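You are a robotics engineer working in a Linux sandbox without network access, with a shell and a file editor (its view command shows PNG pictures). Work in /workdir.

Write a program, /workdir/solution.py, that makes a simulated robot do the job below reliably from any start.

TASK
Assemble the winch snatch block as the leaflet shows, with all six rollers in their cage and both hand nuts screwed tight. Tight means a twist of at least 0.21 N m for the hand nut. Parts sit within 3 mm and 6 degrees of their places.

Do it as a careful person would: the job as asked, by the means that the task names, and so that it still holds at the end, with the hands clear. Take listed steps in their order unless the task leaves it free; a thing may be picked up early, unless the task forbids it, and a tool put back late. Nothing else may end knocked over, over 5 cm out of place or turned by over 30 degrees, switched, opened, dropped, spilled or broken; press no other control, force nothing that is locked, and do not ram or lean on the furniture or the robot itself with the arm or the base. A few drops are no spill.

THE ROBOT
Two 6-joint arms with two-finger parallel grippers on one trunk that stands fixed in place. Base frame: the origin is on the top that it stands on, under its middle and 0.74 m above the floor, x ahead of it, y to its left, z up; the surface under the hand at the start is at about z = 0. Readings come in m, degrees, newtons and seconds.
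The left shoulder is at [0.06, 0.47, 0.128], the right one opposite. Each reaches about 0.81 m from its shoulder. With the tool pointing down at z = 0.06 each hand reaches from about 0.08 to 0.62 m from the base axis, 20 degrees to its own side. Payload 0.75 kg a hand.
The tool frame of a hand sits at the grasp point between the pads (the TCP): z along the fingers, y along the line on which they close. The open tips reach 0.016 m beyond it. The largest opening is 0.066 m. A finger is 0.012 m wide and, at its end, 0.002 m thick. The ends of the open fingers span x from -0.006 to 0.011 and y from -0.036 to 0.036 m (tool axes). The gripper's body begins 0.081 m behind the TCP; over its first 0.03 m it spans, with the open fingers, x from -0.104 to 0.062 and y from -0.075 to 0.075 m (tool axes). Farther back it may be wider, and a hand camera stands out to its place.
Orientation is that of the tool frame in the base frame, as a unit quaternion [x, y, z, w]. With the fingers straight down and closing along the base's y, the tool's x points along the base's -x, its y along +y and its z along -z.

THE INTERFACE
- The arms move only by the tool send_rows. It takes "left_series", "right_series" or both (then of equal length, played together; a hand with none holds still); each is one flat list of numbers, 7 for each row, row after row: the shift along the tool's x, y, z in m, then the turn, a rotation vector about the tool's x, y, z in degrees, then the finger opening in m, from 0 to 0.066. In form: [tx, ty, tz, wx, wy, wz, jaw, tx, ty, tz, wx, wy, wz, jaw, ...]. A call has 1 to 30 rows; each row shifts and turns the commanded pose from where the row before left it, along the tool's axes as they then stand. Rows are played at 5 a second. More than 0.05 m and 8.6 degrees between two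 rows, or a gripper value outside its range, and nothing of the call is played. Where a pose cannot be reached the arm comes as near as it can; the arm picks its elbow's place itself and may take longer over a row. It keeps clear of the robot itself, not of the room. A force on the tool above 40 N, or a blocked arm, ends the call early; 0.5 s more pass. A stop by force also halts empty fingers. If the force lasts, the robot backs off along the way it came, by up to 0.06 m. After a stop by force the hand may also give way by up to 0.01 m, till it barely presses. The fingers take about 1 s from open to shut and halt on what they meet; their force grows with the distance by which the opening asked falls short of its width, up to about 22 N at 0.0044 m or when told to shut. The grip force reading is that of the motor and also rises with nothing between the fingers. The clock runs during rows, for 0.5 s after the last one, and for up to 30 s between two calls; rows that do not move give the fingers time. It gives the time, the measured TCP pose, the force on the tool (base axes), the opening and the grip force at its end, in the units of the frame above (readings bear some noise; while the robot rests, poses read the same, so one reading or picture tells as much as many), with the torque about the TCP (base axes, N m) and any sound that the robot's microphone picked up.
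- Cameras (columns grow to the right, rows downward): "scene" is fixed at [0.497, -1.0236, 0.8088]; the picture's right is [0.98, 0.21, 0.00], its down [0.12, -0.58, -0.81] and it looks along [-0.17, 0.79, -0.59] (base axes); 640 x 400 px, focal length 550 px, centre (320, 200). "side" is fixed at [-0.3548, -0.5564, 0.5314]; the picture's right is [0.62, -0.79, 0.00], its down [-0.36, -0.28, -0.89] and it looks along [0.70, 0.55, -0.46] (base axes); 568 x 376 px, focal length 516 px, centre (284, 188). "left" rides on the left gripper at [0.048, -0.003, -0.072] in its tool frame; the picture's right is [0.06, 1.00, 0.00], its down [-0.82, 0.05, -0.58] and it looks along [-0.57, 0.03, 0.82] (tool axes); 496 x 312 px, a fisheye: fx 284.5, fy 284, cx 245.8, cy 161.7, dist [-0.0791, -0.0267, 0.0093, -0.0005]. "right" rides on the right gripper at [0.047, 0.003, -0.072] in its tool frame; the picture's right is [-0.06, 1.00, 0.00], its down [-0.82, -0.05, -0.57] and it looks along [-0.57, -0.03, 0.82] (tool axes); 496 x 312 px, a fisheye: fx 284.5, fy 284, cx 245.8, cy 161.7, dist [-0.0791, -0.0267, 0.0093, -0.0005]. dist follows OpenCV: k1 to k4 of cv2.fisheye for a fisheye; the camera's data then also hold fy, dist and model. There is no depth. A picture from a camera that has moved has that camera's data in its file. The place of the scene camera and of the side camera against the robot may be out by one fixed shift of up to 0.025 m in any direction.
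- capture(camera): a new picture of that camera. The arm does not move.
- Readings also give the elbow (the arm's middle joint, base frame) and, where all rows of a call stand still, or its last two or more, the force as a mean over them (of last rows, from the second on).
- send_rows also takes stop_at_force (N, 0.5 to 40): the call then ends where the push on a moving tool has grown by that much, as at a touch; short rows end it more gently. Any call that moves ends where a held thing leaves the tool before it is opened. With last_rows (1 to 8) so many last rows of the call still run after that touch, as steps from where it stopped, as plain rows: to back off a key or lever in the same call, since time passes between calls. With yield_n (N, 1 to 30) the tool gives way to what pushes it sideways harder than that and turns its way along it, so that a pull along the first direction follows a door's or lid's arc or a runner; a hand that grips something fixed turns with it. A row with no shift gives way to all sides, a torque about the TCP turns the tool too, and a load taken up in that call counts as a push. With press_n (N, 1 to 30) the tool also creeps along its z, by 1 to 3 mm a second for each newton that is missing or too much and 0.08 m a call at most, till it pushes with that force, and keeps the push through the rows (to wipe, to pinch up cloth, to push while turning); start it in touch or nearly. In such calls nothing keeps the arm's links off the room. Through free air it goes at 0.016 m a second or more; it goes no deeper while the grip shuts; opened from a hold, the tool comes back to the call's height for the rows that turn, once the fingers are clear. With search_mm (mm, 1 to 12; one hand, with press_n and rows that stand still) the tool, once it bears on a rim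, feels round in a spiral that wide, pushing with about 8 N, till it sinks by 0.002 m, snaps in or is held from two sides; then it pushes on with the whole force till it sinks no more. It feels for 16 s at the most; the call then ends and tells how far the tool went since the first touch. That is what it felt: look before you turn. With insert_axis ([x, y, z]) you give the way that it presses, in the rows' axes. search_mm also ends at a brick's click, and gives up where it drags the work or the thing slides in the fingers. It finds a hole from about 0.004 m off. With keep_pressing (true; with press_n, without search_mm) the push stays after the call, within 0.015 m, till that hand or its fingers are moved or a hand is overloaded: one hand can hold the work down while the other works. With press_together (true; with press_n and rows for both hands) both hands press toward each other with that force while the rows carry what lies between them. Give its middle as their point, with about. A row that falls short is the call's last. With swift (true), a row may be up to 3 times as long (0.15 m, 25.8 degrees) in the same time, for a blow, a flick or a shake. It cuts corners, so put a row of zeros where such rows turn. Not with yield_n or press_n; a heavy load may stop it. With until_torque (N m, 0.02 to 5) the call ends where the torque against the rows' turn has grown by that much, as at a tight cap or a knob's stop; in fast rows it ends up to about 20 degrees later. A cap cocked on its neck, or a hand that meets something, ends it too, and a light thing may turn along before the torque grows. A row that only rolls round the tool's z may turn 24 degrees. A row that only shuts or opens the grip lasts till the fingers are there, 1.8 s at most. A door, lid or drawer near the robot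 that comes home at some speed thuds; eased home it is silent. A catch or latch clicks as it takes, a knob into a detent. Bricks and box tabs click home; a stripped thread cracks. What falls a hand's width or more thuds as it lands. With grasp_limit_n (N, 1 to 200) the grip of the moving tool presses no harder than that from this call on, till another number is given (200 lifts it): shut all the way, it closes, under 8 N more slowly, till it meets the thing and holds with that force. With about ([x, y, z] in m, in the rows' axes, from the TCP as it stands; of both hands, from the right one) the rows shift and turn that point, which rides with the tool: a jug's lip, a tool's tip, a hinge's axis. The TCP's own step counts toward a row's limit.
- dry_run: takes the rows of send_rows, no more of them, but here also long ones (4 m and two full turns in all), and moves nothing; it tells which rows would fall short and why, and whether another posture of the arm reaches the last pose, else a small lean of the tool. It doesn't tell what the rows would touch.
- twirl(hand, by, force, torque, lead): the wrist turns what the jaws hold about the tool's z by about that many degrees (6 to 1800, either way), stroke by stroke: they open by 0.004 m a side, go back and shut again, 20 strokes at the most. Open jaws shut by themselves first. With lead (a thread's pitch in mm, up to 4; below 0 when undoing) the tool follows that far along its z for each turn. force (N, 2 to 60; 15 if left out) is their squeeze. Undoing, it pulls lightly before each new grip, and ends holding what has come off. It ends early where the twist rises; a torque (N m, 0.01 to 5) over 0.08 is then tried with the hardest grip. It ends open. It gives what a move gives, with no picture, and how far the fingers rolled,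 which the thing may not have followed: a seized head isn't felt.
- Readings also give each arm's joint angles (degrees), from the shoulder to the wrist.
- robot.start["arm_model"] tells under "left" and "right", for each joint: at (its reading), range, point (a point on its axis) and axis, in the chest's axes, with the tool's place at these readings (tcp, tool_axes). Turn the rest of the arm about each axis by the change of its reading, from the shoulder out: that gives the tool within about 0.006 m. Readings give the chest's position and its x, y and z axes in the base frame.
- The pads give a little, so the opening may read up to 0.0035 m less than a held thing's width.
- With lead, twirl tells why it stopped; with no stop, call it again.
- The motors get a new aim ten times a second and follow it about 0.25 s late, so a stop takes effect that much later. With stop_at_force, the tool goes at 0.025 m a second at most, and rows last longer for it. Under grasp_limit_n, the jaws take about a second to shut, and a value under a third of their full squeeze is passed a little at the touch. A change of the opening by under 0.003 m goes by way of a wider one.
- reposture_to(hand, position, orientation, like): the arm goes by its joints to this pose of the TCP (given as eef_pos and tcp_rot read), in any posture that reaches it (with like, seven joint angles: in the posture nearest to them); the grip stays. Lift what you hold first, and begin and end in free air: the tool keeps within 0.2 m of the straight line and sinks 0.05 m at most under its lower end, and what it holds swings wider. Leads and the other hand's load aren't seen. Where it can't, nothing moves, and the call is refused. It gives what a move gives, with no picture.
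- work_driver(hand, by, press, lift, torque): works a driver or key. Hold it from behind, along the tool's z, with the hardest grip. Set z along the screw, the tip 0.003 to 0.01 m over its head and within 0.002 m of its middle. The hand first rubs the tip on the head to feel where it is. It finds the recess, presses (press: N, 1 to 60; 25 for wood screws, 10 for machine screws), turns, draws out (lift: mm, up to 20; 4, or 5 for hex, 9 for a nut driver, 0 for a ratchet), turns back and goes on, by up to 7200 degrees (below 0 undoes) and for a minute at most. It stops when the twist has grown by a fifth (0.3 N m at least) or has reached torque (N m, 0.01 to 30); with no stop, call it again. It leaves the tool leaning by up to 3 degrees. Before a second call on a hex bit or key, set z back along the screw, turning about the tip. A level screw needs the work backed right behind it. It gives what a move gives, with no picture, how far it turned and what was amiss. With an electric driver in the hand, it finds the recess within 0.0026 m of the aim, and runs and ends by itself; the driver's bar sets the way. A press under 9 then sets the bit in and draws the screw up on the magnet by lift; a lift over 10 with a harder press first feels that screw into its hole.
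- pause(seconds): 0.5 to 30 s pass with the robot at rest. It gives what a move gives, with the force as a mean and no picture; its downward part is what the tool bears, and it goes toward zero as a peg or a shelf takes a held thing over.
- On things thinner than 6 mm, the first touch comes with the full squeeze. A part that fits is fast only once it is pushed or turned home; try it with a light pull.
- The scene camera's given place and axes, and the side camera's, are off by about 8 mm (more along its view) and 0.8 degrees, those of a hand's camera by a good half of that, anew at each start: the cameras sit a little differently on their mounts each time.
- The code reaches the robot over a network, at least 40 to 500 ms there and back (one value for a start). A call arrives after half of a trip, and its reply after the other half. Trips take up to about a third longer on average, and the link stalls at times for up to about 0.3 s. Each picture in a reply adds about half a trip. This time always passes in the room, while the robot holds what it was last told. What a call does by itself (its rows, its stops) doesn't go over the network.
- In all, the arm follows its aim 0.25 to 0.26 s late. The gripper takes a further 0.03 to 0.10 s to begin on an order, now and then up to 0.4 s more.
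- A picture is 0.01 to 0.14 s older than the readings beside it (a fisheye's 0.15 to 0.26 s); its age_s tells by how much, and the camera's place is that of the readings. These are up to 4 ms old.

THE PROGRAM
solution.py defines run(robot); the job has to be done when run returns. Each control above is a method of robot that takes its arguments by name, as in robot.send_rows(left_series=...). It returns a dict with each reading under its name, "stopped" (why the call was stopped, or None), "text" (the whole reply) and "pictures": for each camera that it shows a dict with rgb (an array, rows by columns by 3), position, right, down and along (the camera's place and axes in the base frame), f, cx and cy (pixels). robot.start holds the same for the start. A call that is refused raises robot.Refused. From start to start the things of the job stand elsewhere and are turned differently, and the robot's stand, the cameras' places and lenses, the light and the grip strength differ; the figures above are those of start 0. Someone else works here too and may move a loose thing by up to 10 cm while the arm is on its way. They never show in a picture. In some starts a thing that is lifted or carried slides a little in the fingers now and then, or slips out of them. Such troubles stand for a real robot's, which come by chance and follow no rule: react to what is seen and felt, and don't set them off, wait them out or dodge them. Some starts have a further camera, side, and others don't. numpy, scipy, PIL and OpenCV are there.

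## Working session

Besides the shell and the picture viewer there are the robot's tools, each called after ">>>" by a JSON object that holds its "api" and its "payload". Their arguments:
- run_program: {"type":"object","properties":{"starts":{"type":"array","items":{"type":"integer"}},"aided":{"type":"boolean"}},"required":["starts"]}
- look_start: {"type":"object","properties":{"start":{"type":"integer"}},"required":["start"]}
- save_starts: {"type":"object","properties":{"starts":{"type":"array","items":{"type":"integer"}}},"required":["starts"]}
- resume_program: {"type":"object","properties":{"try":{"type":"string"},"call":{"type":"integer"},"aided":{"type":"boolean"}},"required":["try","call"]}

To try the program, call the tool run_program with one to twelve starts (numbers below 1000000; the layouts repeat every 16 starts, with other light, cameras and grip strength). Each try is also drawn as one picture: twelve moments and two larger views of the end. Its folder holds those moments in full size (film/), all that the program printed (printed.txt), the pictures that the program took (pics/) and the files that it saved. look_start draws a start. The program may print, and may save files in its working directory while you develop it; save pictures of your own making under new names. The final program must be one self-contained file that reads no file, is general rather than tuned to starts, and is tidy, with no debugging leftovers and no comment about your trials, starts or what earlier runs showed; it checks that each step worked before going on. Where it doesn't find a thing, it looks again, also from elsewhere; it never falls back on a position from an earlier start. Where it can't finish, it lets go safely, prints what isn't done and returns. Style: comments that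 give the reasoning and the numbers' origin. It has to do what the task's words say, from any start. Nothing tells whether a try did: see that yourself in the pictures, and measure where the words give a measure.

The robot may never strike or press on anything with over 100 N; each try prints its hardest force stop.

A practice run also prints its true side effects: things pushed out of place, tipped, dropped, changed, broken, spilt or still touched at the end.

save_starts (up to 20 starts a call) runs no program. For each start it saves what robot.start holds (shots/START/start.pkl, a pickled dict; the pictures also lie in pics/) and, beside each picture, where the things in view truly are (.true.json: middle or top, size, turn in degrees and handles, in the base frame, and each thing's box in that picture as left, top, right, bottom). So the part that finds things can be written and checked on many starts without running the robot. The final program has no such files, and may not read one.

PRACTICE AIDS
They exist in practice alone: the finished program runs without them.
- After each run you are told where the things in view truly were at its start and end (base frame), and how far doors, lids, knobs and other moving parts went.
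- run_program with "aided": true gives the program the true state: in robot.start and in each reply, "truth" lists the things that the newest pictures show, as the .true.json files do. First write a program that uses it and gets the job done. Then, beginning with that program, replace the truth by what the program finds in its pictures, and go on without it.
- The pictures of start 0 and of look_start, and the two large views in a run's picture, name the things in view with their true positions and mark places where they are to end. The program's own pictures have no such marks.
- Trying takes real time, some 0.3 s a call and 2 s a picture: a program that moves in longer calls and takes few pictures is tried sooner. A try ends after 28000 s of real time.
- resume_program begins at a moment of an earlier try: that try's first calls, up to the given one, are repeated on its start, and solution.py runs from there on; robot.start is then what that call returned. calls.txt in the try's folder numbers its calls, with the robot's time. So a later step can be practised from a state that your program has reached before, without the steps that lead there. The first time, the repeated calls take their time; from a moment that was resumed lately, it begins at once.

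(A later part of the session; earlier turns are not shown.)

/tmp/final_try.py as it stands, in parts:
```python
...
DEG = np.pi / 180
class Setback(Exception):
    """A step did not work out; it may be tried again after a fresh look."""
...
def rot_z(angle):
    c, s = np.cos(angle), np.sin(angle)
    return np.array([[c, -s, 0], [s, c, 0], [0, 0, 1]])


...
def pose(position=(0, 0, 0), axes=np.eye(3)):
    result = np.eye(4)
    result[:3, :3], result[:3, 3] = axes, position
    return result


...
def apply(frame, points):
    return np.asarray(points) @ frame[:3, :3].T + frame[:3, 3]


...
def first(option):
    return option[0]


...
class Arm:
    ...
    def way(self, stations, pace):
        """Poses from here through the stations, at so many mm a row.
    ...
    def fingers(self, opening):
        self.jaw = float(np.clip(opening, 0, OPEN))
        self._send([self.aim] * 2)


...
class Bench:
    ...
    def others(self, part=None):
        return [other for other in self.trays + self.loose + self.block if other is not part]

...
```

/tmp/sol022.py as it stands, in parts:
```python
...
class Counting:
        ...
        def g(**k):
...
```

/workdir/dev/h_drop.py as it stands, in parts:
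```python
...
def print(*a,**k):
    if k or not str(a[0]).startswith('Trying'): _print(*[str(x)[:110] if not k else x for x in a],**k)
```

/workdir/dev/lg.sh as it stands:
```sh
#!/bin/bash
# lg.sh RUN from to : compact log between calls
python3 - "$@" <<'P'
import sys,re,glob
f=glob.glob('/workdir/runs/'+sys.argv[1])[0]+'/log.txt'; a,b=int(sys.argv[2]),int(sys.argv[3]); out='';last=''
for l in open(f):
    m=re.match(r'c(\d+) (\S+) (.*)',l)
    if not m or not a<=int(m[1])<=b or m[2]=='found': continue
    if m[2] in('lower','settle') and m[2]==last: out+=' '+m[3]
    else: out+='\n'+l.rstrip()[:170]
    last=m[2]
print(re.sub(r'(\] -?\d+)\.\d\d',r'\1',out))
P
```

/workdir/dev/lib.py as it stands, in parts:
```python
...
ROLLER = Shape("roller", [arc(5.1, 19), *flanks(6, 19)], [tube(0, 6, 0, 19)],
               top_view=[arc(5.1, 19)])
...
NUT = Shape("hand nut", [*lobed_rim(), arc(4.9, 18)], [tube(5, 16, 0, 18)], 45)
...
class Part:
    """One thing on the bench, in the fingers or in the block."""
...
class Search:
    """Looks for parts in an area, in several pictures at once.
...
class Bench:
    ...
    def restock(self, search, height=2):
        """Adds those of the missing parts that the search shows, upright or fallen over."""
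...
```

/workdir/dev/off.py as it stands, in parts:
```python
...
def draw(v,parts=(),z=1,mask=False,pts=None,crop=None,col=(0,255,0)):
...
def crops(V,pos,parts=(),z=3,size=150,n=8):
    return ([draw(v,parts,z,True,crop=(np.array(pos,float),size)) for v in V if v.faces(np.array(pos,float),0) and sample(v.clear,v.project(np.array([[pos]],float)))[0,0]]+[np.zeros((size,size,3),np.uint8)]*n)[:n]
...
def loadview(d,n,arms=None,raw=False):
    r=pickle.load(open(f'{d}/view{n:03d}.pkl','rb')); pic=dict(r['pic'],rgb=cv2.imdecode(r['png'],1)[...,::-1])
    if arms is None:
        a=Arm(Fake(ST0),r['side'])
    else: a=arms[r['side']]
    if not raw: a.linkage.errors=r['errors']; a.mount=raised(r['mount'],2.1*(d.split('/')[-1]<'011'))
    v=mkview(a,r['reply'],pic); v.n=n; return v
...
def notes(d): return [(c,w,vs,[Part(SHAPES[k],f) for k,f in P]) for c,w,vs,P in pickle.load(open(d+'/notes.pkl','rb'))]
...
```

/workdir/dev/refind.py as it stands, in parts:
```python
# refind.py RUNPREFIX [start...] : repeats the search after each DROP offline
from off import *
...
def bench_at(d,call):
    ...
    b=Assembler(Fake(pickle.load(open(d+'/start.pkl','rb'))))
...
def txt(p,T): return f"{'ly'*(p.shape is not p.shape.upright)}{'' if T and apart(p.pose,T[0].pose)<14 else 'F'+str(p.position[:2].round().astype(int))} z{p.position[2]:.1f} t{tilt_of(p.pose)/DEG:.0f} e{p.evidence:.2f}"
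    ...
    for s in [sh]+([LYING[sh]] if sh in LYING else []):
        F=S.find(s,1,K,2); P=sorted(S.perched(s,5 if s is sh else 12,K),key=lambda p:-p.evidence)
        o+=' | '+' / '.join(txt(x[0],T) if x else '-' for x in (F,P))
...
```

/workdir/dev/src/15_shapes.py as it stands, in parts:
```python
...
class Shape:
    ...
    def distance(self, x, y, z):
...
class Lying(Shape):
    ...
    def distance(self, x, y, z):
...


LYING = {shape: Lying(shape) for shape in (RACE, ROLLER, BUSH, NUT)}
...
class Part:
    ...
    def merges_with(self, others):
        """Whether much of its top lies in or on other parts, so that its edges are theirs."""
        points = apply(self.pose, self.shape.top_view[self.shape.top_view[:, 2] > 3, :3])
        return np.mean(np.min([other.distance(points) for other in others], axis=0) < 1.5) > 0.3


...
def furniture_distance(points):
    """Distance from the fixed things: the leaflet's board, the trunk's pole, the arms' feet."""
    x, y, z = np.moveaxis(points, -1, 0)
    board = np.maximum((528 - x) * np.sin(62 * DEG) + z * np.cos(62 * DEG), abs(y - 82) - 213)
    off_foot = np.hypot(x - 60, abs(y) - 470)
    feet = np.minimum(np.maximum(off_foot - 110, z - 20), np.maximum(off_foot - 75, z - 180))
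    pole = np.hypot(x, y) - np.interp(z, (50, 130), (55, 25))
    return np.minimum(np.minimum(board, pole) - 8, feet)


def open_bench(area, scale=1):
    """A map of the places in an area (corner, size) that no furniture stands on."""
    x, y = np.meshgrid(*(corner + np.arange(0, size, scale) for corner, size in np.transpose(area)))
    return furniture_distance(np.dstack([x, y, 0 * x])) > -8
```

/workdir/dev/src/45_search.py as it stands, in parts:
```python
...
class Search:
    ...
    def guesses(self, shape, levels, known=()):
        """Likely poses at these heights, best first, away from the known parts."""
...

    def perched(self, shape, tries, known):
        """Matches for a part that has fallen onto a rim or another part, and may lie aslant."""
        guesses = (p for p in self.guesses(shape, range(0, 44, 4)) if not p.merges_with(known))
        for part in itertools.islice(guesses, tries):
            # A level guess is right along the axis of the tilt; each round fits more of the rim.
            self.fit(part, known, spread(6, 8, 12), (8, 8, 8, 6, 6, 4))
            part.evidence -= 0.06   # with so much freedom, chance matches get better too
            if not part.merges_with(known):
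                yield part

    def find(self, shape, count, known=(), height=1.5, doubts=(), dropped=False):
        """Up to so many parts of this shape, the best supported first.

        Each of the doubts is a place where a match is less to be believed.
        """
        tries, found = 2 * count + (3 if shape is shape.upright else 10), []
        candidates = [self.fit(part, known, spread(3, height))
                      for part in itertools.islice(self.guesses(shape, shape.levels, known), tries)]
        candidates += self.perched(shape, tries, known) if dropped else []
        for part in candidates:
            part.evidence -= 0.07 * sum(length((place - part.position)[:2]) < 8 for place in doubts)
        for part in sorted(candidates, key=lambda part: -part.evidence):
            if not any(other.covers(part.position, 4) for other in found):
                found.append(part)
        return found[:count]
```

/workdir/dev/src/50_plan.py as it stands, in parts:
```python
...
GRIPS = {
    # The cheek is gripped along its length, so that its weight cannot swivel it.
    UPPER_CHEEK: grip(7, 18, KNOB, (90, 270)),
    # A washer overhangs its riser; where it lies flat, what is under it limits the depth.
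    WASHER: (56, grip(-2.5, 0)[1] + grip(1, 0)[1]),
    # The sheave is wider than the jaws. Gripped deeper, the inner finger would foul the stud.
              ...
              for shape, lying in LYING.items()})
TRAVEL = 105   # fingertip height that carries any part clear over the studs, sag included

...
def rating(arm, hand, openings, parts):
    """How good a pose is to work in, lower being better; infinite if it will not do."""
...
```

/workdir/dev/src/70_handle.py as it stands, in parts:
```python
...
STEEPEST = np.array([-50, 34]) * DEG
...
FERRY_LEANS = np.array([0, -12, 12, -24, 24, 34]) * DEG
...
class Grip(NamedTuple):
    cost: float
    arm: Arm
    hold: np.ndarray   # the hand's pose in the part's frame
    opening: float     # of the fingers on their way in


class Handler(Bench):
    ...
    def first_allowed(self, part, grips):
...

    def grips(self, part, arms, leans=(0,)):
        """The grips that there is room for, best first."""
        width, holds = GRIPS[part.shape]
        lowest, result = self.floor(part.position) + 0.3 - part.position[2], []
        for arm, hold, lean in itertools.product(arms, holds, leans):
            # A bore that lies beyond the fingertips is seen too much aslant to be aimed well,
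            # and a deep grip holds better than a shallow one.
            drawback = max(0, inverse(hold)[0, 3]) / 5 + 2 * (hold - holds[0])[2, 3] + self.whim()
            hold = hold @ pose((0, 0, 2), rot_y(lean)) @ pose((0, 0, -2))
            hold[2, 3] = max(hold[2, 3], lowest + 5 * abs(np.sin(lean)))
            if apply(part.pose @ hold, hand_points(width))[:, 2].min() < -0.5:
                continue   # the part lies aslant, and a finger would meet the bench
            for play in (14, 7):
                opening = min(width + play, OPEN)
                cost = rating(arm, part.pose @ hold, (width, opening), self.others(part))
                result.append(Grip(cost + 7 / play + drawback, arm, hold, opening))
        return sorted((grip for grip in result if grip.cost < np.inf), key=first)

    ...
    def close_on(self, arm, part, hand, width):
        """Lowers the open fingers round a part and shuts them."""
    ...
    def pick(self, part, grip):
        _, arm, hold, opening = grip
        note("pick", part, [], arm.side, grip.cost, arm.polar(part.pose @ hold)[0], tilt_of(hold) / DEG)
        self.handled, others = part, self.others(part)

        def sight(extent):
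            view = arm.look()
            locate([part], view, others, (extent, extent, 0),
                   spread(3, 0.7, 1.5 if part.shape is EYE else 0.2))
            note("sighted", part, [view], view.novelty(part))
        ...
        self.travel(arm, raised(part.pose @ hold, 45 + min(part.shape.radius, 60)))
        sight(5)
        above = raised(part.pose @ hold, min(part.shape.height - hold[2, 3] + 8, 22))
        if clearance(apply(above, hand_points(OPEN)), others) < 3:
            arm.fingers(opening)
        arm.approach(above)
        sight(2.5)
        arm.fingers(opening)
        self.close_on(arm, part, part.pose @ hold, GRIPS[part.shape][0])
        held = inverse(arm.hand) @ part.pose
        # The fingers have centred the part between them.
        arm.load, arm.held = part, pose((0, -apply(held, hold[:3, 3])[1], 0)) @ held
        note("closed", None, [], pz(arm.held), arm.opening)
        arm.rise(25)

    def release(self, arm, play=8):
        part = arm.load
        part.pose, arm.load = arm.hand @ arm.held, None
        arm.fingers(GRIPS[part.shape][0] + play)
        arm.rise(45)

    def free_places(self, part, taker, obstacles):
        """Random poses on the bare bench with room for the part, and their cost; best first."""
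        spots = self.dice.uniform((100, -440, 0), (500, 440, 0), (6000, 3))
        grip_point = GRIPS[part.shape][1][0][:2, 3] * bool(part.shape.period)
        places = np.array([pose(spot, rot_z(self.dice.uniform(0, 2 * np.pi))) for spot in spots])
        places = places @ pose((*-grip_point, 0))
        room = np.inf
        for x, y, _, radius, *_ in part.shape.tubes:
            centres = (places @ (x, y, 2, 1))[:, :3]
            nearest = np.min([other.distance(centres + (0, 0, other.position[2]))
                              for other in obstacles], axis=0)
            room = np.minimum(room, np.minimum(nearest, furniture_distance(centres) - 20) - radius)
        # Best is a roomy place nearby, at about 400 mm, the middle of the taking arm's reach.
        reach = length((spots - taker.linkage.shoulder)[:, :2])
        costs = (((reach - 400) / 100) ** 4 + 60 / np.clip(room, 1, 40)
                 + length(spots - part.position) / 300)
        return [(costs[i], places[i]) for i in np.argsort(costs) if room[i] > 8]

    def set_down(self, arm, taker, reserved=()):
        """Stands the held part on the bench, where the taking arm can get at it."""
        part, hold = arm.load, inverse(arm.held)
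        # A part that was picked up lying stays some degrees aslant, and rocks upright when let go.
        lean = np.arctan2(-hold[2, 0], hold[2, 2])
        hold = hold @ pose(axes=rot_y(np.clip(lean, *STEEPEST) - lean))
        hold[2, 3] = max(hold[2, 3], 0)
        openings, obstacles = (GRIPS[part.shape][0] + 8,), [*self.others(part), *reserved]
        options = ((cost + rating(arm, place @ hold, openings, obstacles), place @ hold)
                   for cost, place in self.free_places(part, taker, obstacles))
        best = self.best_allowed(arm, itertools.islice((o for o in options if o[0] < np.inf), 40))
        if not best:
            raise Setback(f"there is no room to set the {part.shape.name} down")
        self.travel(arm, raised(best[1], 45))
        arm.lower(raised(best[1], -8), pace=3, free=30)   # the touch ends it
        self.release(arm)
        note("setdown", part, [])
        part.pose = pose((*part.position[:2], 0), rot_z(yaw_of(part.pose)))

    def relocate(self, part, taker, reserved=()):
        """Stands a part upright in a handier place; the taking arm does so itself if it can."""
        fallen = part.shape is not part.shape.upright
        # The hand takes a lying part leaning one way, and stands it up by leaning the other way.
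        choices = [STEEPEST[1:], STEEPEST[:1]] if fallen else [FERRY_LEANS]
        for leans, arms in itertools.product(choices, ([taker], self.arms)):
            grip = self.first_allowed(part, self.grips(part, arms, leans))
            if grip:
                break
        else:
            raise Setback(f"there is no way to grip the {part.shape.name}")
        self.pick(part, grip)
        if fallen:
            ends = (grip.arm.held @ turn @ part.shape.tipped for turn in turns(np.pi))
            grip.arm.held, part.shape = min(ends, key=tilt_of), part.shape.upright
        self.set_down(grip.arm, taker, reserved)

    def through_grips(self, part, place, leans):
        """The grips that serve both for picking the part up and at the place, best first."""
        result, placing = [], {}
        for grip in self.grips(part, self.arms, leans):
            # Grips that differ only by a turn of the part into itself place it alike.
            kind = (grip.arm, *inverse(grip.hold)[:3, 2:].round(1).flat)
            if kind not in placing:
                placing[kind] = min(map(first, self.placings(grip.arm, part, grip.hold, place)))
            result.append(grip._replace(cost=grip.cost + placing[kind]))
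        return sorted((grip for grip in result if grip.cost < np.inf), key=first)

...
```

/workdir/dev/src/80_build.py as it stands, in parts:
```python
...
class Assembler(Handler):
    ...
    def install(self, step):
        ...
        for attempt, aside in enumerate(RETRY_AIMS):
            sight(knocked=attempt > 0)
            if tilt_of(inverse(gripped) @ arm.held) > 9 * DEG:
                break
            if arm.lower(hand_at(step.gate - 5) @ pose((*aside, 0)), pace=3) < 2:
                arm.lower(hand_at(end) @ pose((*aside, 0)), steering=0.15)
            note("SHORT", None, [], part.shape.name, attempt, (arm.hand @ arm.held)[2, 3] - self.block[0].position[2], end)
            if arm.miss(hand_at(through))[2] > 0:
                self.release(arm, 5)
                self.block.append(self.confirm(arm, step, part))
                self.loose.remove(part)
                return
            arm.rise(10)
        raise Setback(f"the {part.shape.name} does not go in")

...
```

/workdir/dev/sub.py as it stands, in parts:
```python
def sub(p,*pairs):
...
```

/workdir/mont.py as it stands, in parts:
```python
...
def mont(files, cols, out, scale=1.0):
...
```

```bash
cd /workdir && cat > /tmp/t3.py <<'E'
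from sub import sub
sub('src/15_shapes.py',
('''        """Whether much of its top lies in or on other parts, so that its edges are theirs."""
        points = apply(self.pose, self.shape.top_view[self.shape.top_view[:, 2] > 3, :3])
        return np.mean(np.min([other.distance(points) for other in others], axis=0) < 1.5) > 0.3
''','''        """Whether much of its outline, taken at about mid-height, lies in the bench or a part."""
        x, y, z = self.shape.top_view[self.shape.top_view[:, 2] > 3, :3].T
        points = apply(self.pose, np.c_[x, y, z / 2 + 2])
        gaps = np.min([points[:, 2], *(other.distance(points) for other in others)], axis=0)
        return np.mean(gaps < 1.5) > 0.3
'''),
('''    return np.minimum(np.minimum(board, pole) - 8, feet)
''','''    # Their feet are known well; their slopes leave up to 8 mm of doubt.
    return np.minimum(np.minimum(board, pole) - np.clip(z / 8, 0, 8), feet)
'''),
('''0 * x])) > -8''','''0 * x])) > 0'''))
sub('src/45_search.py',
('''    def perched(self, shape, tries, known):''','''    def perched(self, shape, known):'''),
('''        guesses = (p for p in self.guesses(shape, range(0, 44, 4)) if not p.merges_with(known))
        for part in itertools.islice(guesses, tries):
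''','''        for part in itertools.islice(self.guesses(shape, range(0, 44, 4)), 20):
'''),
('self.perched(shape, tries, known)','self.perched(shape, known)'))
sub('src/50_plan.py',
('''TRAVEL = 105''','''# A part that has rolled up against something can only be taken by its ends.
END_GRIPS = {lying: (shape.height, [pose((0, aside, 0)) @ hold @ pose(axes=rot_z(90 * DEG))
                                    for hold in GRIPS[lying][1] for aside in (-3, 3)])
             for shape, lying in LYING.items()}
TRAVEL = 105'''))
sub('src/70_handle.py',
('''    opening: float     # of the fingers on their way in
''','''    width: float       # of the part between the fingers
    opening: float     # of the fingers on their way in
'''),
('''    def grips(self, part, arms, leans=(0,)):''','''    def grips(self, part, arms, leans, kinds):'''),
('''        width, holds = GRIPS[part.shape]
        lowest''','''        width, holds = kinds[part.shape]
        lowest'''),
('arm, hold, opening))','arm, hold, width, opening))'),
('_, arm, hold, opening = grip','_, arm, hold, width, opening = grip'),
('self.close_on(arm, part, part.pose @ hold, GRIPS[part.shape][0])','self.close_on(arm, part, part.pose @ hold, width)'),
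('''    def release(self, arm, play=8):
        part = arm.load
        part.pose, arm.load = arm.hand @ arm.held, None
        arm.fingers(GRIPS[part.shape][0] + play)
''','''    def release(self, arm, opening):
        part = arm.load
        part.pose, arm.load = arm.hand @ arm.held, None
        arm.fingers(opening)
'''),
('furniture_distance(centres) - 20','furniture_distance(centres) - 28'),
('''        openings, obstacles = (GRIPS[part.shape][0] + 8,), [*self.others(part), *reserved]
        options = ((cost + rating(arm, place @ hold, openings, obstacles), place @ hold)
''','''        opening, obstacles = round(arm.opening) + 9, [*self.others(part), *reserved]
        options = ((cost + rating(arm, place @ hold, (opening,), obstacles), place @ hold)
'''),
('''        self.release(arm)
''','''        self.release(arm, opening)
'''),
('''        """Stands a part upright in a handier place; the taking arm does so itself if it can."""
        fallen = part.shape is not part.shape.upright
        # The hand takes a lying part leaning one way, and stands it up by leaning the other way.
        choices = [STEEPEST[1:], STEEPEST[:1]] if fallen else [FERRY_LEANS]
        for leans, arms in itertools.product(choices, ([taker], self.arms)):
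            grip = self.first_allowed(part, self.grips(part, arms, leans))
            if grip:
                break
        else:
            raise Setback(f"there is no way to grip the {part.shape.name}")
        self.pick(part, grip)
        if fallen:
''','''        """Brings a part to a handier place; the taking arm does so itself if it can.

        The hand takes a lying part leaning one way, and stands it up by leaning the other way.
        Where there is no room for that, it lays the part out in the open first.
        """
        ways = [(FERRY_LEANS, GRIPS)]
        if part.shape is not part.shape.upright:
            ways = [(STEEPEST[1:], GRIPS), (STEEPEST[:1], GRIPS), *ways, (FERRY_LEANS, END_GRIPS)]
        for (leans, kinds), arms in itertools.product(ways, ([taker], self.arms)):
            grip = self.first_allowed(part, self.grips(part, arms, leans, kinds))
            if grip:
                break
        else:
            self.handled = part
            self.doubts.append(part.position)
            raise Setback(f"there is no way to grip the {part.shape.name}")
        self.pick(part, grip)
        if leans is not FERRY_LEANS:
'''),
('self.grips(part, self.arms, leans):','self.grips(part, self.arms, leans, GRIPS):'))
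sub('src/80_build.py',('self.release(arm, 5)','self.release(arm, GRIPS[step.shape][0] + 5)'))
sub('refind.py',('S.perched(s,5 if s is sh else 12,K)','S.perched(s,K)'))
E
./py /tmp/t3.py && python3 dev/final.py /tmp/final_try.py && dev/build.sh h_base.py h_asm.py h_drop.py && (./py dev/refind.py 024_start6[1-6] > /tmp/o1 & ./py dev/refind.py "024_start[67][789]" >/tmp/o2; ./py dev/refind.py "024_start7[13]" >>/tmp/o2; wait; cat /tmp/o1 /tmp/o2 | sed 's/\[ */[/g' | cut -c1-170)
```

```text
2008 lines
61 58 cage [182. 377.  17.]  |  z3.1 t0 e0.09 /  z13.4 t7 e0.06 3s
62 44 inner race [278. 231.   0.]  |  z-0.7 t0 e0.43 /  z-1.5 t7 e0.42 | ly z-0.1 t0 e0.26 / lyF[280 247] z2.6 t34 e0.24 6s
62 58 cage [318.  36.   0.]  |  z0.5 t0 e0.15 /  z17.9 t1 e0.20 4s
63 34 washer [362. 149.  11.]  | F[250 276] z-1.8 t0 e0.16 /  z10.8 t8 e0.57 2s
63 119 bush [251. 188.  -2.]  |  z-2.6 t0 e0.15 /  z4.5 t46 e0.15 | ly z1.0 t0 e0.54 / ly z1.1 t2 e0.49 6s
64 34 washer [333. -133.   12.]  | F[209 243] z-1.2 t0 e0.67 / F[209 243] z-1.3 t0 e0.61 1s
64 48 sheave [449. 118.  14.]  | F[474 125] z3.7 t0 e0.14 /  z11.7 t14 e0.47 1s
64 85 roller [456. -124.    4.]  | F[265 -114] z-0.3 t0 e0.17 / F[117  30] z7.9 t0 e0.45 | lyF[266 -88] z1.6 t0 e0.14 / lyF[231 -106] z2.8 t1 e0.09 5s
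64 126 bush [200. -244.   -2.]  |  z-2.4 t0 e0.14 /  z-4.8 t27 e0.10 | ly z0.6 t0 e0.60 / ly z0.8 t2 e0.56 7s
64 160 hand nut [156. -27.   0.]  |  z-0.4 t0 e0.53 /  z-0.5 t2 e0.46 | ly z-0.3 t0 e0.30 / ly z-7.3 t12 e0.27 5s
66 62 roller [228. -157.    0.]  | F[196 194] z1.2 t0 e0.16 / F[299 112] z43.0 t10 e0.17 | lyF[197 198] z0.2 t0 e0.35 / lyF[206 202] z1.2 t11 e0.22 5s
66 110 roller [228. -157.    0.]  | F[241 234] z4.3 t0 e0.16 / F[320 527] z34.6 t15 e0.19 | lyF[167 388] z1.1 t0 e0.54 / lyF[166 388] z0.6 t6 e0.47 3s
67 34 washer [184.  39.   0.]  |  z-1.3 t0 e0.70 /  z-1.3 t1 e0.64 2s
67 48 sheave [293.  97.  30.]  | F[406 182] z-2.4 t0 e0.10 /  z34.2 t6 e0.12 2s
67 87 inner race [432. 392.  17.]  | F[552 397] z4.5 t0 e0.15 /  z15.1 t4 e0.51 | lyF[544 301] z2.4 t0 e0.03 / ly z10.8 t14 e0.27 5s
67 99 cage [331. 172.  33.]  | F[459  77] z4.3 t0 e0.06 /  z33.3 t2 e0.47 3s
67 128 roller [462. -311.    4.]  | F[430 115] z0.4 t0 e0.21 / F[314 137] z14.4 t11 e0.20 | lyF[159 216] z-0.3 t0 e0.13 / lyF[372 344] z9.1 t9 e0.10 4s
68 75 roller [382. 205.  -4.]  | F[419 302] z-0.9 t0 e0.16 / F[298 143] z14.8 t8 e0.18 | ly z-0.7 t0 e0.43 / ly z-1.0 t1 e0.37 4s
69 34 washer [309.  78.  11.]  | F[423 196] z12.0 t0 e0.10 /  z10.7 t12 e0.46 2s
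69 82 cage [298.   9.   0.]  |  z-0.3 t0 e0.49 /  z-0.3 t0 e0.43 4s
69 104 roller [331.   4.  -4.]  | F[445 -30] z-0.7 t0 e0.16 / F[268 135] z15.4 t16 e0.18 | ly z-0.0 t0 e0.27 / ly z0.2 t6 e0.22 4s
69 138 roller [523. 174.  -4.]  | F[320  25] z0.5 t0 e0.15 / F[293 139] z7.8 t4 e0.19 | lyF[225 248] z1.1 t0 e0.15 / lyF[179 109] z6.8 t13 e0.16 5s
71 34 washer [183. 159.   6.]  |  z6.4 t0 e0.43 /  z6.2 t13 e0.60 2s
71 101 cage [171.  47.  15.]  | F[254 -100] z3.7 t0 e0.09 /  z17.3 t3 e0.07 3s
73 47 cage [253.  83.  47.]  | - /  z48.5 t34 e0.35 2s
73 113 bush [313.  58.  33.]  | F[164 -49] z4.3 t0 e0.12 /  z32.7 t1 e0.51 | lyF[169 -48] z-0.1 t0 e0.01 / lyF[327 142] z23.4 t6 e0.02 6s
73 132 upper cheek [454. 193.   9.]  |  z6.8 t0 e0.34 /  z7.4 t7 e0.65 3s
73 144 hand nut [275. 198.   0.]  |  z-2.0 t0 e0.37 /  z-2.4 t4 e0.32 | ly z-3.7 t0 e0.31 / ly z-8.2 t5 e0.26 6s
```

```bash
cd /workdir && cat > /tmp/c2.py <<'E'
from refind import *
d='/workdir/runs/024_start69'; f=[n for n in notes(d) if n[1]=='found'][-1]; b=bench_at(d,f[0]); V=[loadview(d,k) for k in range(f[2][-1]-21,f[2][-1]+1)]
lib.note=lambda w,p,*a: print(w,p.shape.name,txt(p,[]))
t=time.time(); b.restock(Search(V)); print(time.time()-t)
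ims=crops(V,(523,174,6),(),2,190,8)
p=Part(LYING[ROLLER],pose((523,174,0),rot_z(174*DEG)))
for yaw,x in ((174,523),(90,526),(135,521)):
  p.pose=pose((x,174,0),rot_z(yaw*DEG))
  print(yaw,[ (len(g),round(g[0].cost,1) if g else 0) for g in (b.grips(p,b.arms,l,k) for l,k in [(STEEPEST[1:], GRIPS), (STEEPEST[:1], GRIPS),(FERRY_LEANS, GRIPS), (FERRY_LEANS, END_GRIPS)])])
for pos,yaw in (((166,390,0),-89),((300,-76,0),0),((300,-98,4),0),((228,-200,0),90),((300,230,0),0)):
  p.pose=pose(pos,rot_z(yaw*DEG))
  print(pos,round(float(min(t.distance(np.add(pos,(0,0,8))) for t in b.trays)),1),[ (len(g),round(g[0].cost,1) if g else 0) for g in (b.grips(p,b.arms,l,k) for l,k in [(STEEPEST[1:], GRIPS), (STEEPEST[:1], GRIPS),(FERRY_LEANS, GRIPS), (FERRY_LEANS, END_GRIPS)])])
d='/workdir/runs/024_start73'
for n in notes(d):
    if n[1] in('sighted','held') and n[2][0]>=138 and n[3][0].shape is NUT: ims.append(draw(loadview(d,n[2][0]),n[3],2,crop=(n[3][0].position+(0,0,14),190)))
mont(ims,8,'/workdir/v/a.png')
E
./py /tmp/c2.py;  dev/lg.sh 024_start73 1120 1160 | grep -v lower | cut -c1-200
```

```text
found roller F[ 270 -295] z-7.7 t6 e0.29
found lying roller lyF[519 175] z3.2 t20 e0.26
23.230597257614136
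174 [(2, np.float64(14.4)), (2, np.float64(17.1)), (6, np.float64(12.1)), (0, 0)]
90 [(0, 0), (0, 0), (0, 0), (8, np.float64(9.7))]
135 [(0, 0), (1, np.float64(24.5)), (0, 0), (0, 0)]
(166, 390, 0) 58.2 [(2, np.float64(10.5)), (0, 0), (8, np.float64(7.5)), (12, np.float64(5.2))]
(300, -76, 0) 7.0 [(0, 0), (0, 0), (0, 0), (10, np.float64(5.8))]
(300, -98, 4) 6.8 [(0, 0), (0, 0), (0, 0), (16, np.float64(8.0))]
(228, -200, 0) 6.0 [(0, 0), (0, 0), (0, 0), (0, 0)]
(300, 230, 0) 0.1 [(0, 0), (0, 0), (0, 0), (0, 0)]

c1124 pick hand nut s0.44 [273.8 197.5 -2.0][-0.0 0.0 20.8] left 5.98 343.17 0.00
c1127 sighted v145 hand nut s0.41 [273.7 197.5 -2.0][-0.0 0.0 21.6] 65
c1131 sighted v146 hand nut s0.35 [273.7 197.1 -2.0][0.0 0.0 20.5] 36
c1139 closed [4.1 0.1 -1.8][0.7 -0.2 90.4] 28
c1148 held v147 hand nut s0.34 [264.8 54.5 71.9][0.1 0.3 54.7] inhand [4.0 0.5 -1.8][0.7 -0.2 177.3] 28 0.53 [-5.6 0.3 10.7 0.6 -2.5 -0.6]
c1148 SETBACK the hand nut has slipped
```

View /workdir/v/a.png

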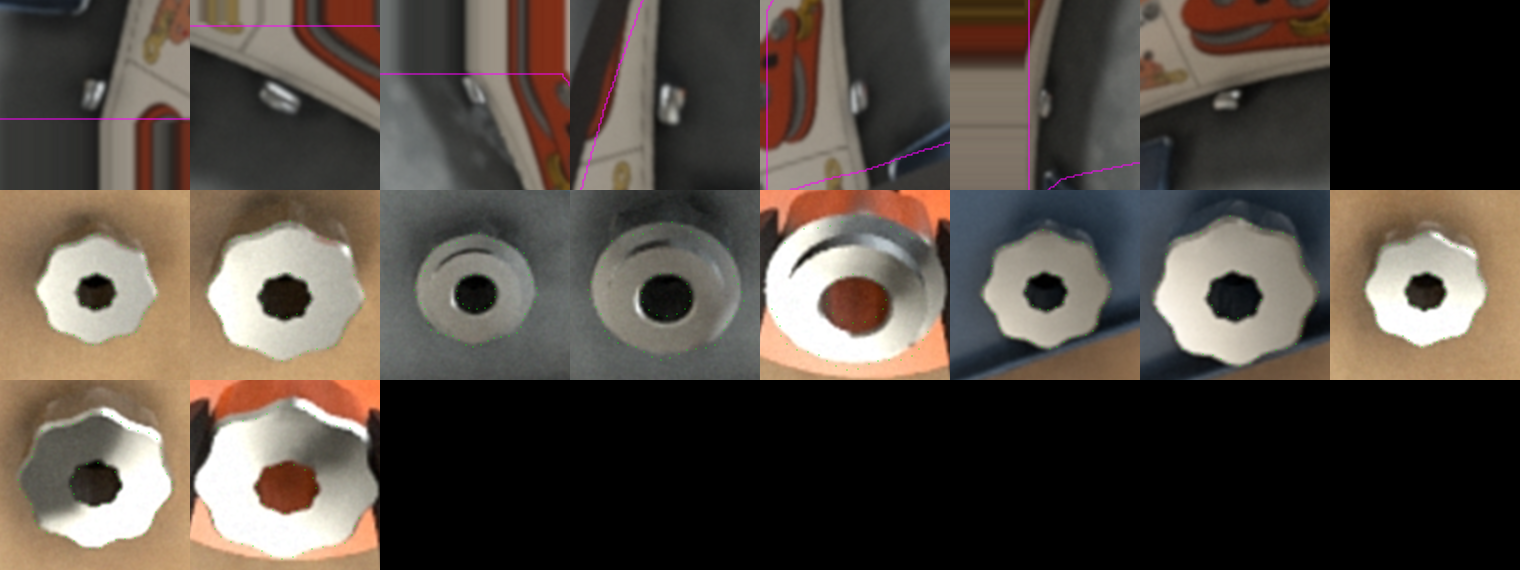

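```bash
cd /workdir && cp dev/final_023.txt solution.py && wc -l dev/src/*.py && cat dev/src/45_search.py
```

```text
    28 dev/src/00_head.py
    70 dev/src/10_geom.py
   242 dev/src/15_shapes.py
   301 dev/src/20_arm.py
   132 dev/src/30_view.py
   221 dev/src/40_fit.py
    98 dev/src/45_search.py
    72 dev/src/50_plan.py
   144 dev/src/60_bench.py
   212 dev/src/70_handle.py
   487 dev/src/80_build.py
  2007 total
# ------------------------------------------------------------------ searching for parts

class Search:
    """Looks for parts in an area, in several pictures at once.

    Laid onto the plane of a part's top face, the pictures agree on that face's rim,
    while stains, shadows and reflections fall apart and fade in the mean.
    """

    def __init__(self, views, area=BENCH):
        self.views, self.area, self.fields = views, np.array(area).astype(int), {}

    def field(self, z):
        z = 2 * round(z / 2)
        if z not in self.fields:
            total = np.zeros((*self.area[1, ::-1], 2), np.float32)
            count = np.full((*self.area[1, ::-1], 1), 0.5, np.float32)   # one picture is weak proof
            for view in self.views:
                window, colours, valid = view.plan(self.area, z)
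                total[window] += edge_field(colours, view.grain, 0.9) * valid[..., None]
                count[window] += valid[..., None]
            self.fields[z] = (total / count * 127).astype(np.int8)
        return self.fields[z].astype(np.float32) / 127

    def likeness(self, edges, level):
        """A map of how well these edges match, for each place of their origin."""
        spots, normals = seen_from_above(edges)
        half = int(abs(spots).max()) + 2
        result = 0
        for z in np.unique(edges[:, 2]):
            kernel, chosen = np.zeros((2 * half + 1, 2 * half + 1, 2), np.float32), edges[:, 2] == z
            x, y = np.round(spots[chosen] + half).astype(int).T
            np.add.at(kernel, (y, x), doubled(normals[chosen]) / len(edges))
            field = self.field(level + z)
            result = result + sum(cv2.filter2D(field[..., i], -1, kernel[..., i],
                                               borderType=cv2.BORDER_CONSTANT) for i in (0, 1))
        return result

    def best_turn(self, shape, position):
        turns = np.arange(0, shape.period + 1e-3, 1.5 / shape.radius)
        scores = np.zeros(len(turns))
        for z in np.unique(shape.top_view[:, 2]):
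            field, edges = self.field(position[2] + z), shape.top_view[shape.top_view[:, 2] == z]
            for i, turn in enumerate(turns):
                spots, normals = seen_from_above(turned(edges, turn))
                found = sample(field, [spots + position[:2] - self.area[0]])[0]
                scores[i] += (found * doubled(normals)).sum()
        return turns[scores.argmax()]

    def guesses(self, shape, levels, known=()):
        """Likely poses at these heights, best first, away from the known parts."""
        maps = np.array([np.max([self.likeness(edges, level) for edges in shape.patterns], axis=0)
                         for level in levels])
        best = maps.max(axis=0) * open_bench(self.area)
        while best.max() > 0.12:
            y, x = np.unravel_index(best.argmax(), best.shape)
            cv2.circle(best, (int(x), int(y)), max(8, int(shape.tubes[0, 3] / 2)), 0, -1)
            position = np.r_[self.area[0] + (x, y), levels[maps[:, y, x].argmax()]]
            if not any(part.covers(position, 4) for part in known):
                turn = self.best_turn(shape, position) if shape.period else 0
                yield Part(shape, pose(position, rot_z(turn)))

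    def fit(self, part, known, freedom, reaches=()):
        """Fits a guess to all the pictures that show it."""
        views = [view for view in self.views if view.faces(part.position, part.shape.radius)]
        if views:
            refine(part, views, freedom, known, (*reaches, 4, 2.5, 1.5))
            if part.shape is not part.shape.upright:
                # A lying part mirrors the bench and has a faint outline, but it glints: its
                # novelty is 40 or more, where that of a stain or a rim is about 10.
                novelty = np.median([view.novelty(part) for view in views])
                part.evidence += min((novelty - 28) / 150, 0.15)
        return part

    def perched(self, shape, known):
        """Matches for a part that has fallen onto a rim or another part, and may lie aslant."""
        for part in itertools.islice(self.guesses(shape, range(0, 44, 4)), 20):
            # A level guess is right along the axis of the tilt; each round fits more of the rim.
            self.fit(part, known, spread(6, 8, 12), (8, 8, 8, 6, 6, 4))
            part.evidence -= 0.06   # with so much freedom, chance matches get better too
            if not part.merges_with(known):
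                yield part

    def find(self, shape, count, known=(), height=1.5, doubts=(), dropped=False):
        """Up to so many parts of this shape, the best supported first.

        Each of the doubts is a place where a match is less to be believed.
        """
        tries, found = 2 * count + (3 if shape is shape.upright else 10), []
        candidates = [self.fit(part, known, spread(3, height))
                      for part in itertools.islice(self.guesses(shape, shape.levels, known), tries)]
        candidates += self.perched(shape, known) if dropped else []
        for part in candidates:
            part.evidence -= 0.07 * sum(length((place - part.position)[:2]) < 8 for place in doubts)
        for part in sorted(candidates, key=lambda part: -part.evidence):
            if not any(other.covers(part.position, 4) for other in found):
                found.append(part)
        return found[:count]
```

```bash
cd /workdir && cat dev/src/50_plan.py dev/src/60_bench.py
```

```text
# ----------------------------------------------------------------- grips and clearances

def grip(z, width, at=(0, 0), yaws=range(0, 360, 15)):
    """Hand poses in a part's frame that close on so much width, with the tips at height z."""
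    return width, [pose((*at, z), rot_z(yaw * DEG)) for yaw in yaws]


def turning_grip(z, width, yaws):
    """The same with the part on the wrist's axis, which is not quite the fingertips' middle."""
    return width, [hold @ pose((-HAND[0, 3], 0, 0)) for hold in grip(z, width, yaws=yaws)[1]]


GRIPS = {
    # The cheek is gripped along its length, so that its weight cannot swivel it.
    UPPER_CHEEK: grip(7, 18, KNOB, (90, 270)),
    # A washer overhangs its riser; where it lies flat, what is under it limits the depth.
    WASHER: (56, grip(-2.5, 0)[1] + grip(1, 0)[1]),
    # The sheave is wider than the jaws. Gripped deeper, the inner finger would foul the stud.
    SHEAVE: (26, [turn @ pose((0, side * 41.8, 0)) for turn in grip(10, 0)[1] for side in (-1, 1)]),
    # These three end up flush in the sheave's bore, so they are held by their tops.
    RACE: grip(10, 32),
    CAGE: grip(12.5, 56, yaws=range(0, 360, 60)),
    ROLLER: grip(10.5, 12),
    BUSH: grip(15, 24.4),
    EYE: grip(4, 18, (31, 0), (0, 180)),
    NUT: turning_grip(3, 30, range(0, 360, 45)),
}
GRIPS.update({lying: grip(lying.height / 2 - 3, GRIPS[shape][0], yaws=(0, 180))
              for shape, lying in LYING.items()})
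# A part that has rolled up against something can only be taken by its ends.
END_GRIPS = {lying: (shape.height, [pose((0, aside, 0)) @ hold @ pose(axes=rot_z(90 * DEG))
                                    for hold in GRIPS[lying][1] for aside in (-3, 3)])
             for shape, lying in LYING.items()}
TRAVEL = 105   # fingertip height that carries any part clear over the studs, sag included


@functools.lru_cache(64)
def hand_points(opening):
    """Points on the fingers, and on the gripper's body with its camera, in the hand frame."""
    sections = np.array([np.interp(np.r_[0:12:2, 12:54:4, 64, 82], FINGER[:, 0], column)
                         for column in FINGER.T]).T
    fingers = [(x, side * (opening / 2 + y), z)
               for z, x0, x1, y0, y1 in sections for side in (-1, 1)
               for x in np.linspace(x0, x1, 5) for y in np.linspace(y0, y1, 2 + int(z / 15))]
    rail = itertools.product((-30, 40), (-75, -50, 50, 75), (92, 132))
    cameras = itertools.product((-65, 60, 85, 110), (-28, 0, 28), (92, 132, 172))
    return np.array([*fingers, *rail, *cameras])


def clearance(points, parts, cap=8.0):
    """How near the points come to the parts or the furniture; beyond the cap all is alike."""
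    least = min(cap, furniture_distance(points).min())
    for part in parts:
        near = ((length(points[:, :2] - part.position[:2]) < part.shape.radius + cap)
                & (points[:, 2] < part.position[2] + part.shape.height + cap))
        if near.any():
            least = min(least, part.distance(points[near]).min())
    return least


def rating(arm, hand, openings, parts):
    """How good a pose is to work in, lower being better; infinite if it will not do."""
    # A plan leaves more headroom than is needed later, as the real grip will differ a little.
    if not all(arm.linkage.reaches(raised(hand, z)) for z in (0, 30 if arm.load else 45)):
        return np.inf
    room = min(clearance(apply(hand, hand_points(opening)), parts) for opening in openings)
    q = arm.linkage.readings_at(hand)
    if room < 0.3 or abs(q[5]) > FULL_ROLL - (0 if arm.load else 5 * DEG):
        return np.inf
    # A tight spot, a wound-up wrist, a lean and a stretched elbow each make a miss likelier.
    stretch = 45 * DEG / (q[2] - arm.linkage.crank)
    return 12 / (room + 1) + q[5] ** 2 / 3 + tilt_of(hand) / (4 * DEG) + stretch ** 3
# ---------------------------------------------------------------------------- the bench

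# Hand stations (x, y, yaw, lean) 180 mm up, from which the cameras see every reachable
# place about three times. The wide spread of turns is what the calibration needs.
SURVEY = {
    "left": [(450, 350, -90, 30), (450, 245, -170, 15), (270, 175, -150, 15), (210, 175, -180, 30),
             (240, 105, -120, 30), (210, 35, 0, 30), (450, 70, 90, 30), (330, 315, 60, 30),
             (300, 315, 90, 15)],
    "right": [(300, -315, -60, 30), (480, -280, -60, 15), (390, -210, -30, 15), (180, -210, 0, 30),
              (180, -35, 0, 30), (240, -35, 120, 15), (240, -105, 120, 30), (270, -175, 150, 15),
              (420, -35, 180, 30), (590, -255, 170, 30), (420, -245, 90, 15), (480, -315, 90, 30),
              (360, -315, 90, 30)],
}
KIT = {LOWER_CHEEK: 1, UPPER_CHEEK: 1, SHEAVE: 1, WASHER: 2, EYE: 1, CAGE: 1, RACE: 1, NUT: 2,
       BUSH: 1, ROLLER: 6}   # large before small, as large parts have roller-like details
SEEN = 0.29   # parts get a support of 0.35 to 0.9, chance matches of their size 0.1 to 0.25
FAINT = 0.2   # will do for a part that is known to be there, in glare or shade


class Bench:
    """What lies where, and moving the arms among it."""

    def __init__(self, robot):
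        self.robot = robot
        self.arms = [Arm(robot, side) for side in SURVEY]
        self.trays, self.loose = [], []
        self.block = []      # the assembled parts, from the lower cheek on
        self.scenes = []     # the pictures and parts that the calibration rests on
        self.doubts = []     # places where something has only looked like a part
        self.setbacks = 0    # in the task at hand
        self.dice = np.random.default_rng(0)

    def whim(self):
        """A random cost that grows with each setback, so that no attempt just repeats the last."""
        return self.dice.uniform(0, 3 * min(self.setbacks, 3))

    def others(self, part=None):
        return [other for other in self.trays + self.loose + self.block if other is not part]

    def missing(self, shape):
        return KIT[shape] - sum(part.shape.upright is shape for part in self.loose + self.block)

    def nearest_arm(self, place):
        return min(self.arms, key=lambda arm: arm.polar(place)[0])

    def floor(self, position):
        """Height of the bench or tray under a place."""
        return 4 * any(tray.distance([*position[:2], tray.position[2]]) < 0 for tray in self.trays)

    def route(self, arm, goal):
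        """A path up, across and down to the goal, and whether it is known to be clear."""
        height = TRAVEL if arm.load or apart(arm.plan, goal) > 60 else TRAVEL - 20
        up, over = (raised(hand, max(0, height - hand[2, 3])) for hand in (arm.plan, goal))
        # If the camera's bracket would brush something, the hand turns at mid-reach instead.
        detour = [arm.from_polar(380, np.clip(bearing, -55 * DEG, 55 * DEG), z + 20, roll)
                  for _, bearing, z, roll, *_ in map(arm.polar, (up, over))]
        for stations in ([up, over], [up, *detour, over]):
            path = arm.way([*stations, goal], 25 if arm.load else 35)
            room = min(clearance(apply(hand, hand_points(OPEN)), ()) for hand in path[2:-2] or path)
            if room > 0 and arm.admits(path):
                return path, True
        return path, False

    def travel(self, arm, goal):
        """Takes the hand to the goal, with the other arm out of the way."""
        for other in self.arms:
            if other is not arm and abs(other.polar(other.hand)[1]) > 8 * DEG:
                self.park(other)
        arm.lead = np.zeros(2)
        arm.follow(self.route(arm, goal)[0], rest=2)

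    def park(self, arm):
        arm.follow(self.route(arm, arm.from_polar(300, 0, 200, 0))[0])

    def allowed(self, arm, hand):
        """Whether the robot would let the hand go to this pose."""
        return arm.admits(self.route(arm, hand)[0])

    def survey(self, turn=0):
        views = []
        for arm in self.arms:
            for x, y, yaw, lean in SURVEY[arm.side]:
                self.travel(arm, pose((x, y, 180), rot_z((yaw + turn) * DEG) @ rot_y(lean * DEG)))
                views.append(arm.look())
        return views

    def look_round(self, place):
        """A search in pictures from above a place, which reach some 120 mm beyond it."""
        arm = self.nearest_arm(place)
        radius, bearing = arm.polar(place)[:2]
        views = []
        for roll in np.array([-144, -72, 0, 72, 144]) * DEG:
            stations = (arm.from_polar(np.clip(radius, 220, 500) - back, bearing, 150, roll)
                        @ pose((-25, 0, 0)) for back in range(0, 120, 20))
            for hand in stations:
                room = clearance(apply(hand, hand_points(OPEN)), ())
                if arm.linkage.reaches(hand) and room > 5 and self.allowed(arm, hand):
                    self.travel(arm, hand)
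                    views.append(arm.look())
                    break
        return Search(views, (place[:2, 3] - 160, (320, 320)))

    def restock(self, search, height=2):
        """Adds those of the missing parts that the search shows, upright or fallen over."""
        sockets = [apply(pose(tray.position, rot_z(wrap(yaw_of(tray.pose), np.pi))), place)
                   for tray in self.trays for place in HOLDERS]
        enough = SEEN - 0.012 * self.setbacks   # by the last attempt this is down to FAINT
        for shape in (*KIT, *LYING.values()):
            if self.missing(shape.upright):
                found = search.find(shape, self.missing(shape.upright), self.loose + self.block,
                                    height, self.doubts + sockets, dropped=bool(self.block))
                self.loose += [part for part in found if part.evidence > enough]
                for part in found:
                    note("found", part, search.views[-5:] if self.block else [], part.evidence)

    def take_stock(self):
        """Calibrates both arms on a survey, and finds the trays and the parts in it."""
        views = self.survey(self.whim())
        for arm in self.arms:
            fit_mount(arm, [view for view in views if view.arm is arm])
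        calibrate_roughly(self.arms, views)
        # The parts that are found serve to calibrate better, which makes a second search surer.
        for height in (6, 2):
            search = Search(views)
            self.trays, self.loose = search.find(TRAY, 2, height=height), []
            self.restock(search, height)
            self.scenes = [(views, self.landmarks(self.loose, 1.5 * height))]
            if len(self.scenes[0][1]) < 5:
                raise Setback("too few parts are to be seen")
            calibrate_finely(self.arms, self.scenes)
        if self.loose[0].shape is not LOWER_CHEEK:
            raise Setback("the lower cheek is not to be seen")
        self.block = [self.loose.pop(0)]

    def landmarks(self, parts, tolerance):
        """Copies of the parts that rest level at a plausible height."""
        result = []
        for part in map(copy.copy, parts):
            floor = self.floor(part.position)
            part.levels = [z for z in {floor, *part.shape.levels} if (z == floor or floor and z > 4)
                           and abs(z - part.position[2]) < tolerance]
            if part.levels and part.shape is not EYE:
                result.append(part)
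        return result
```

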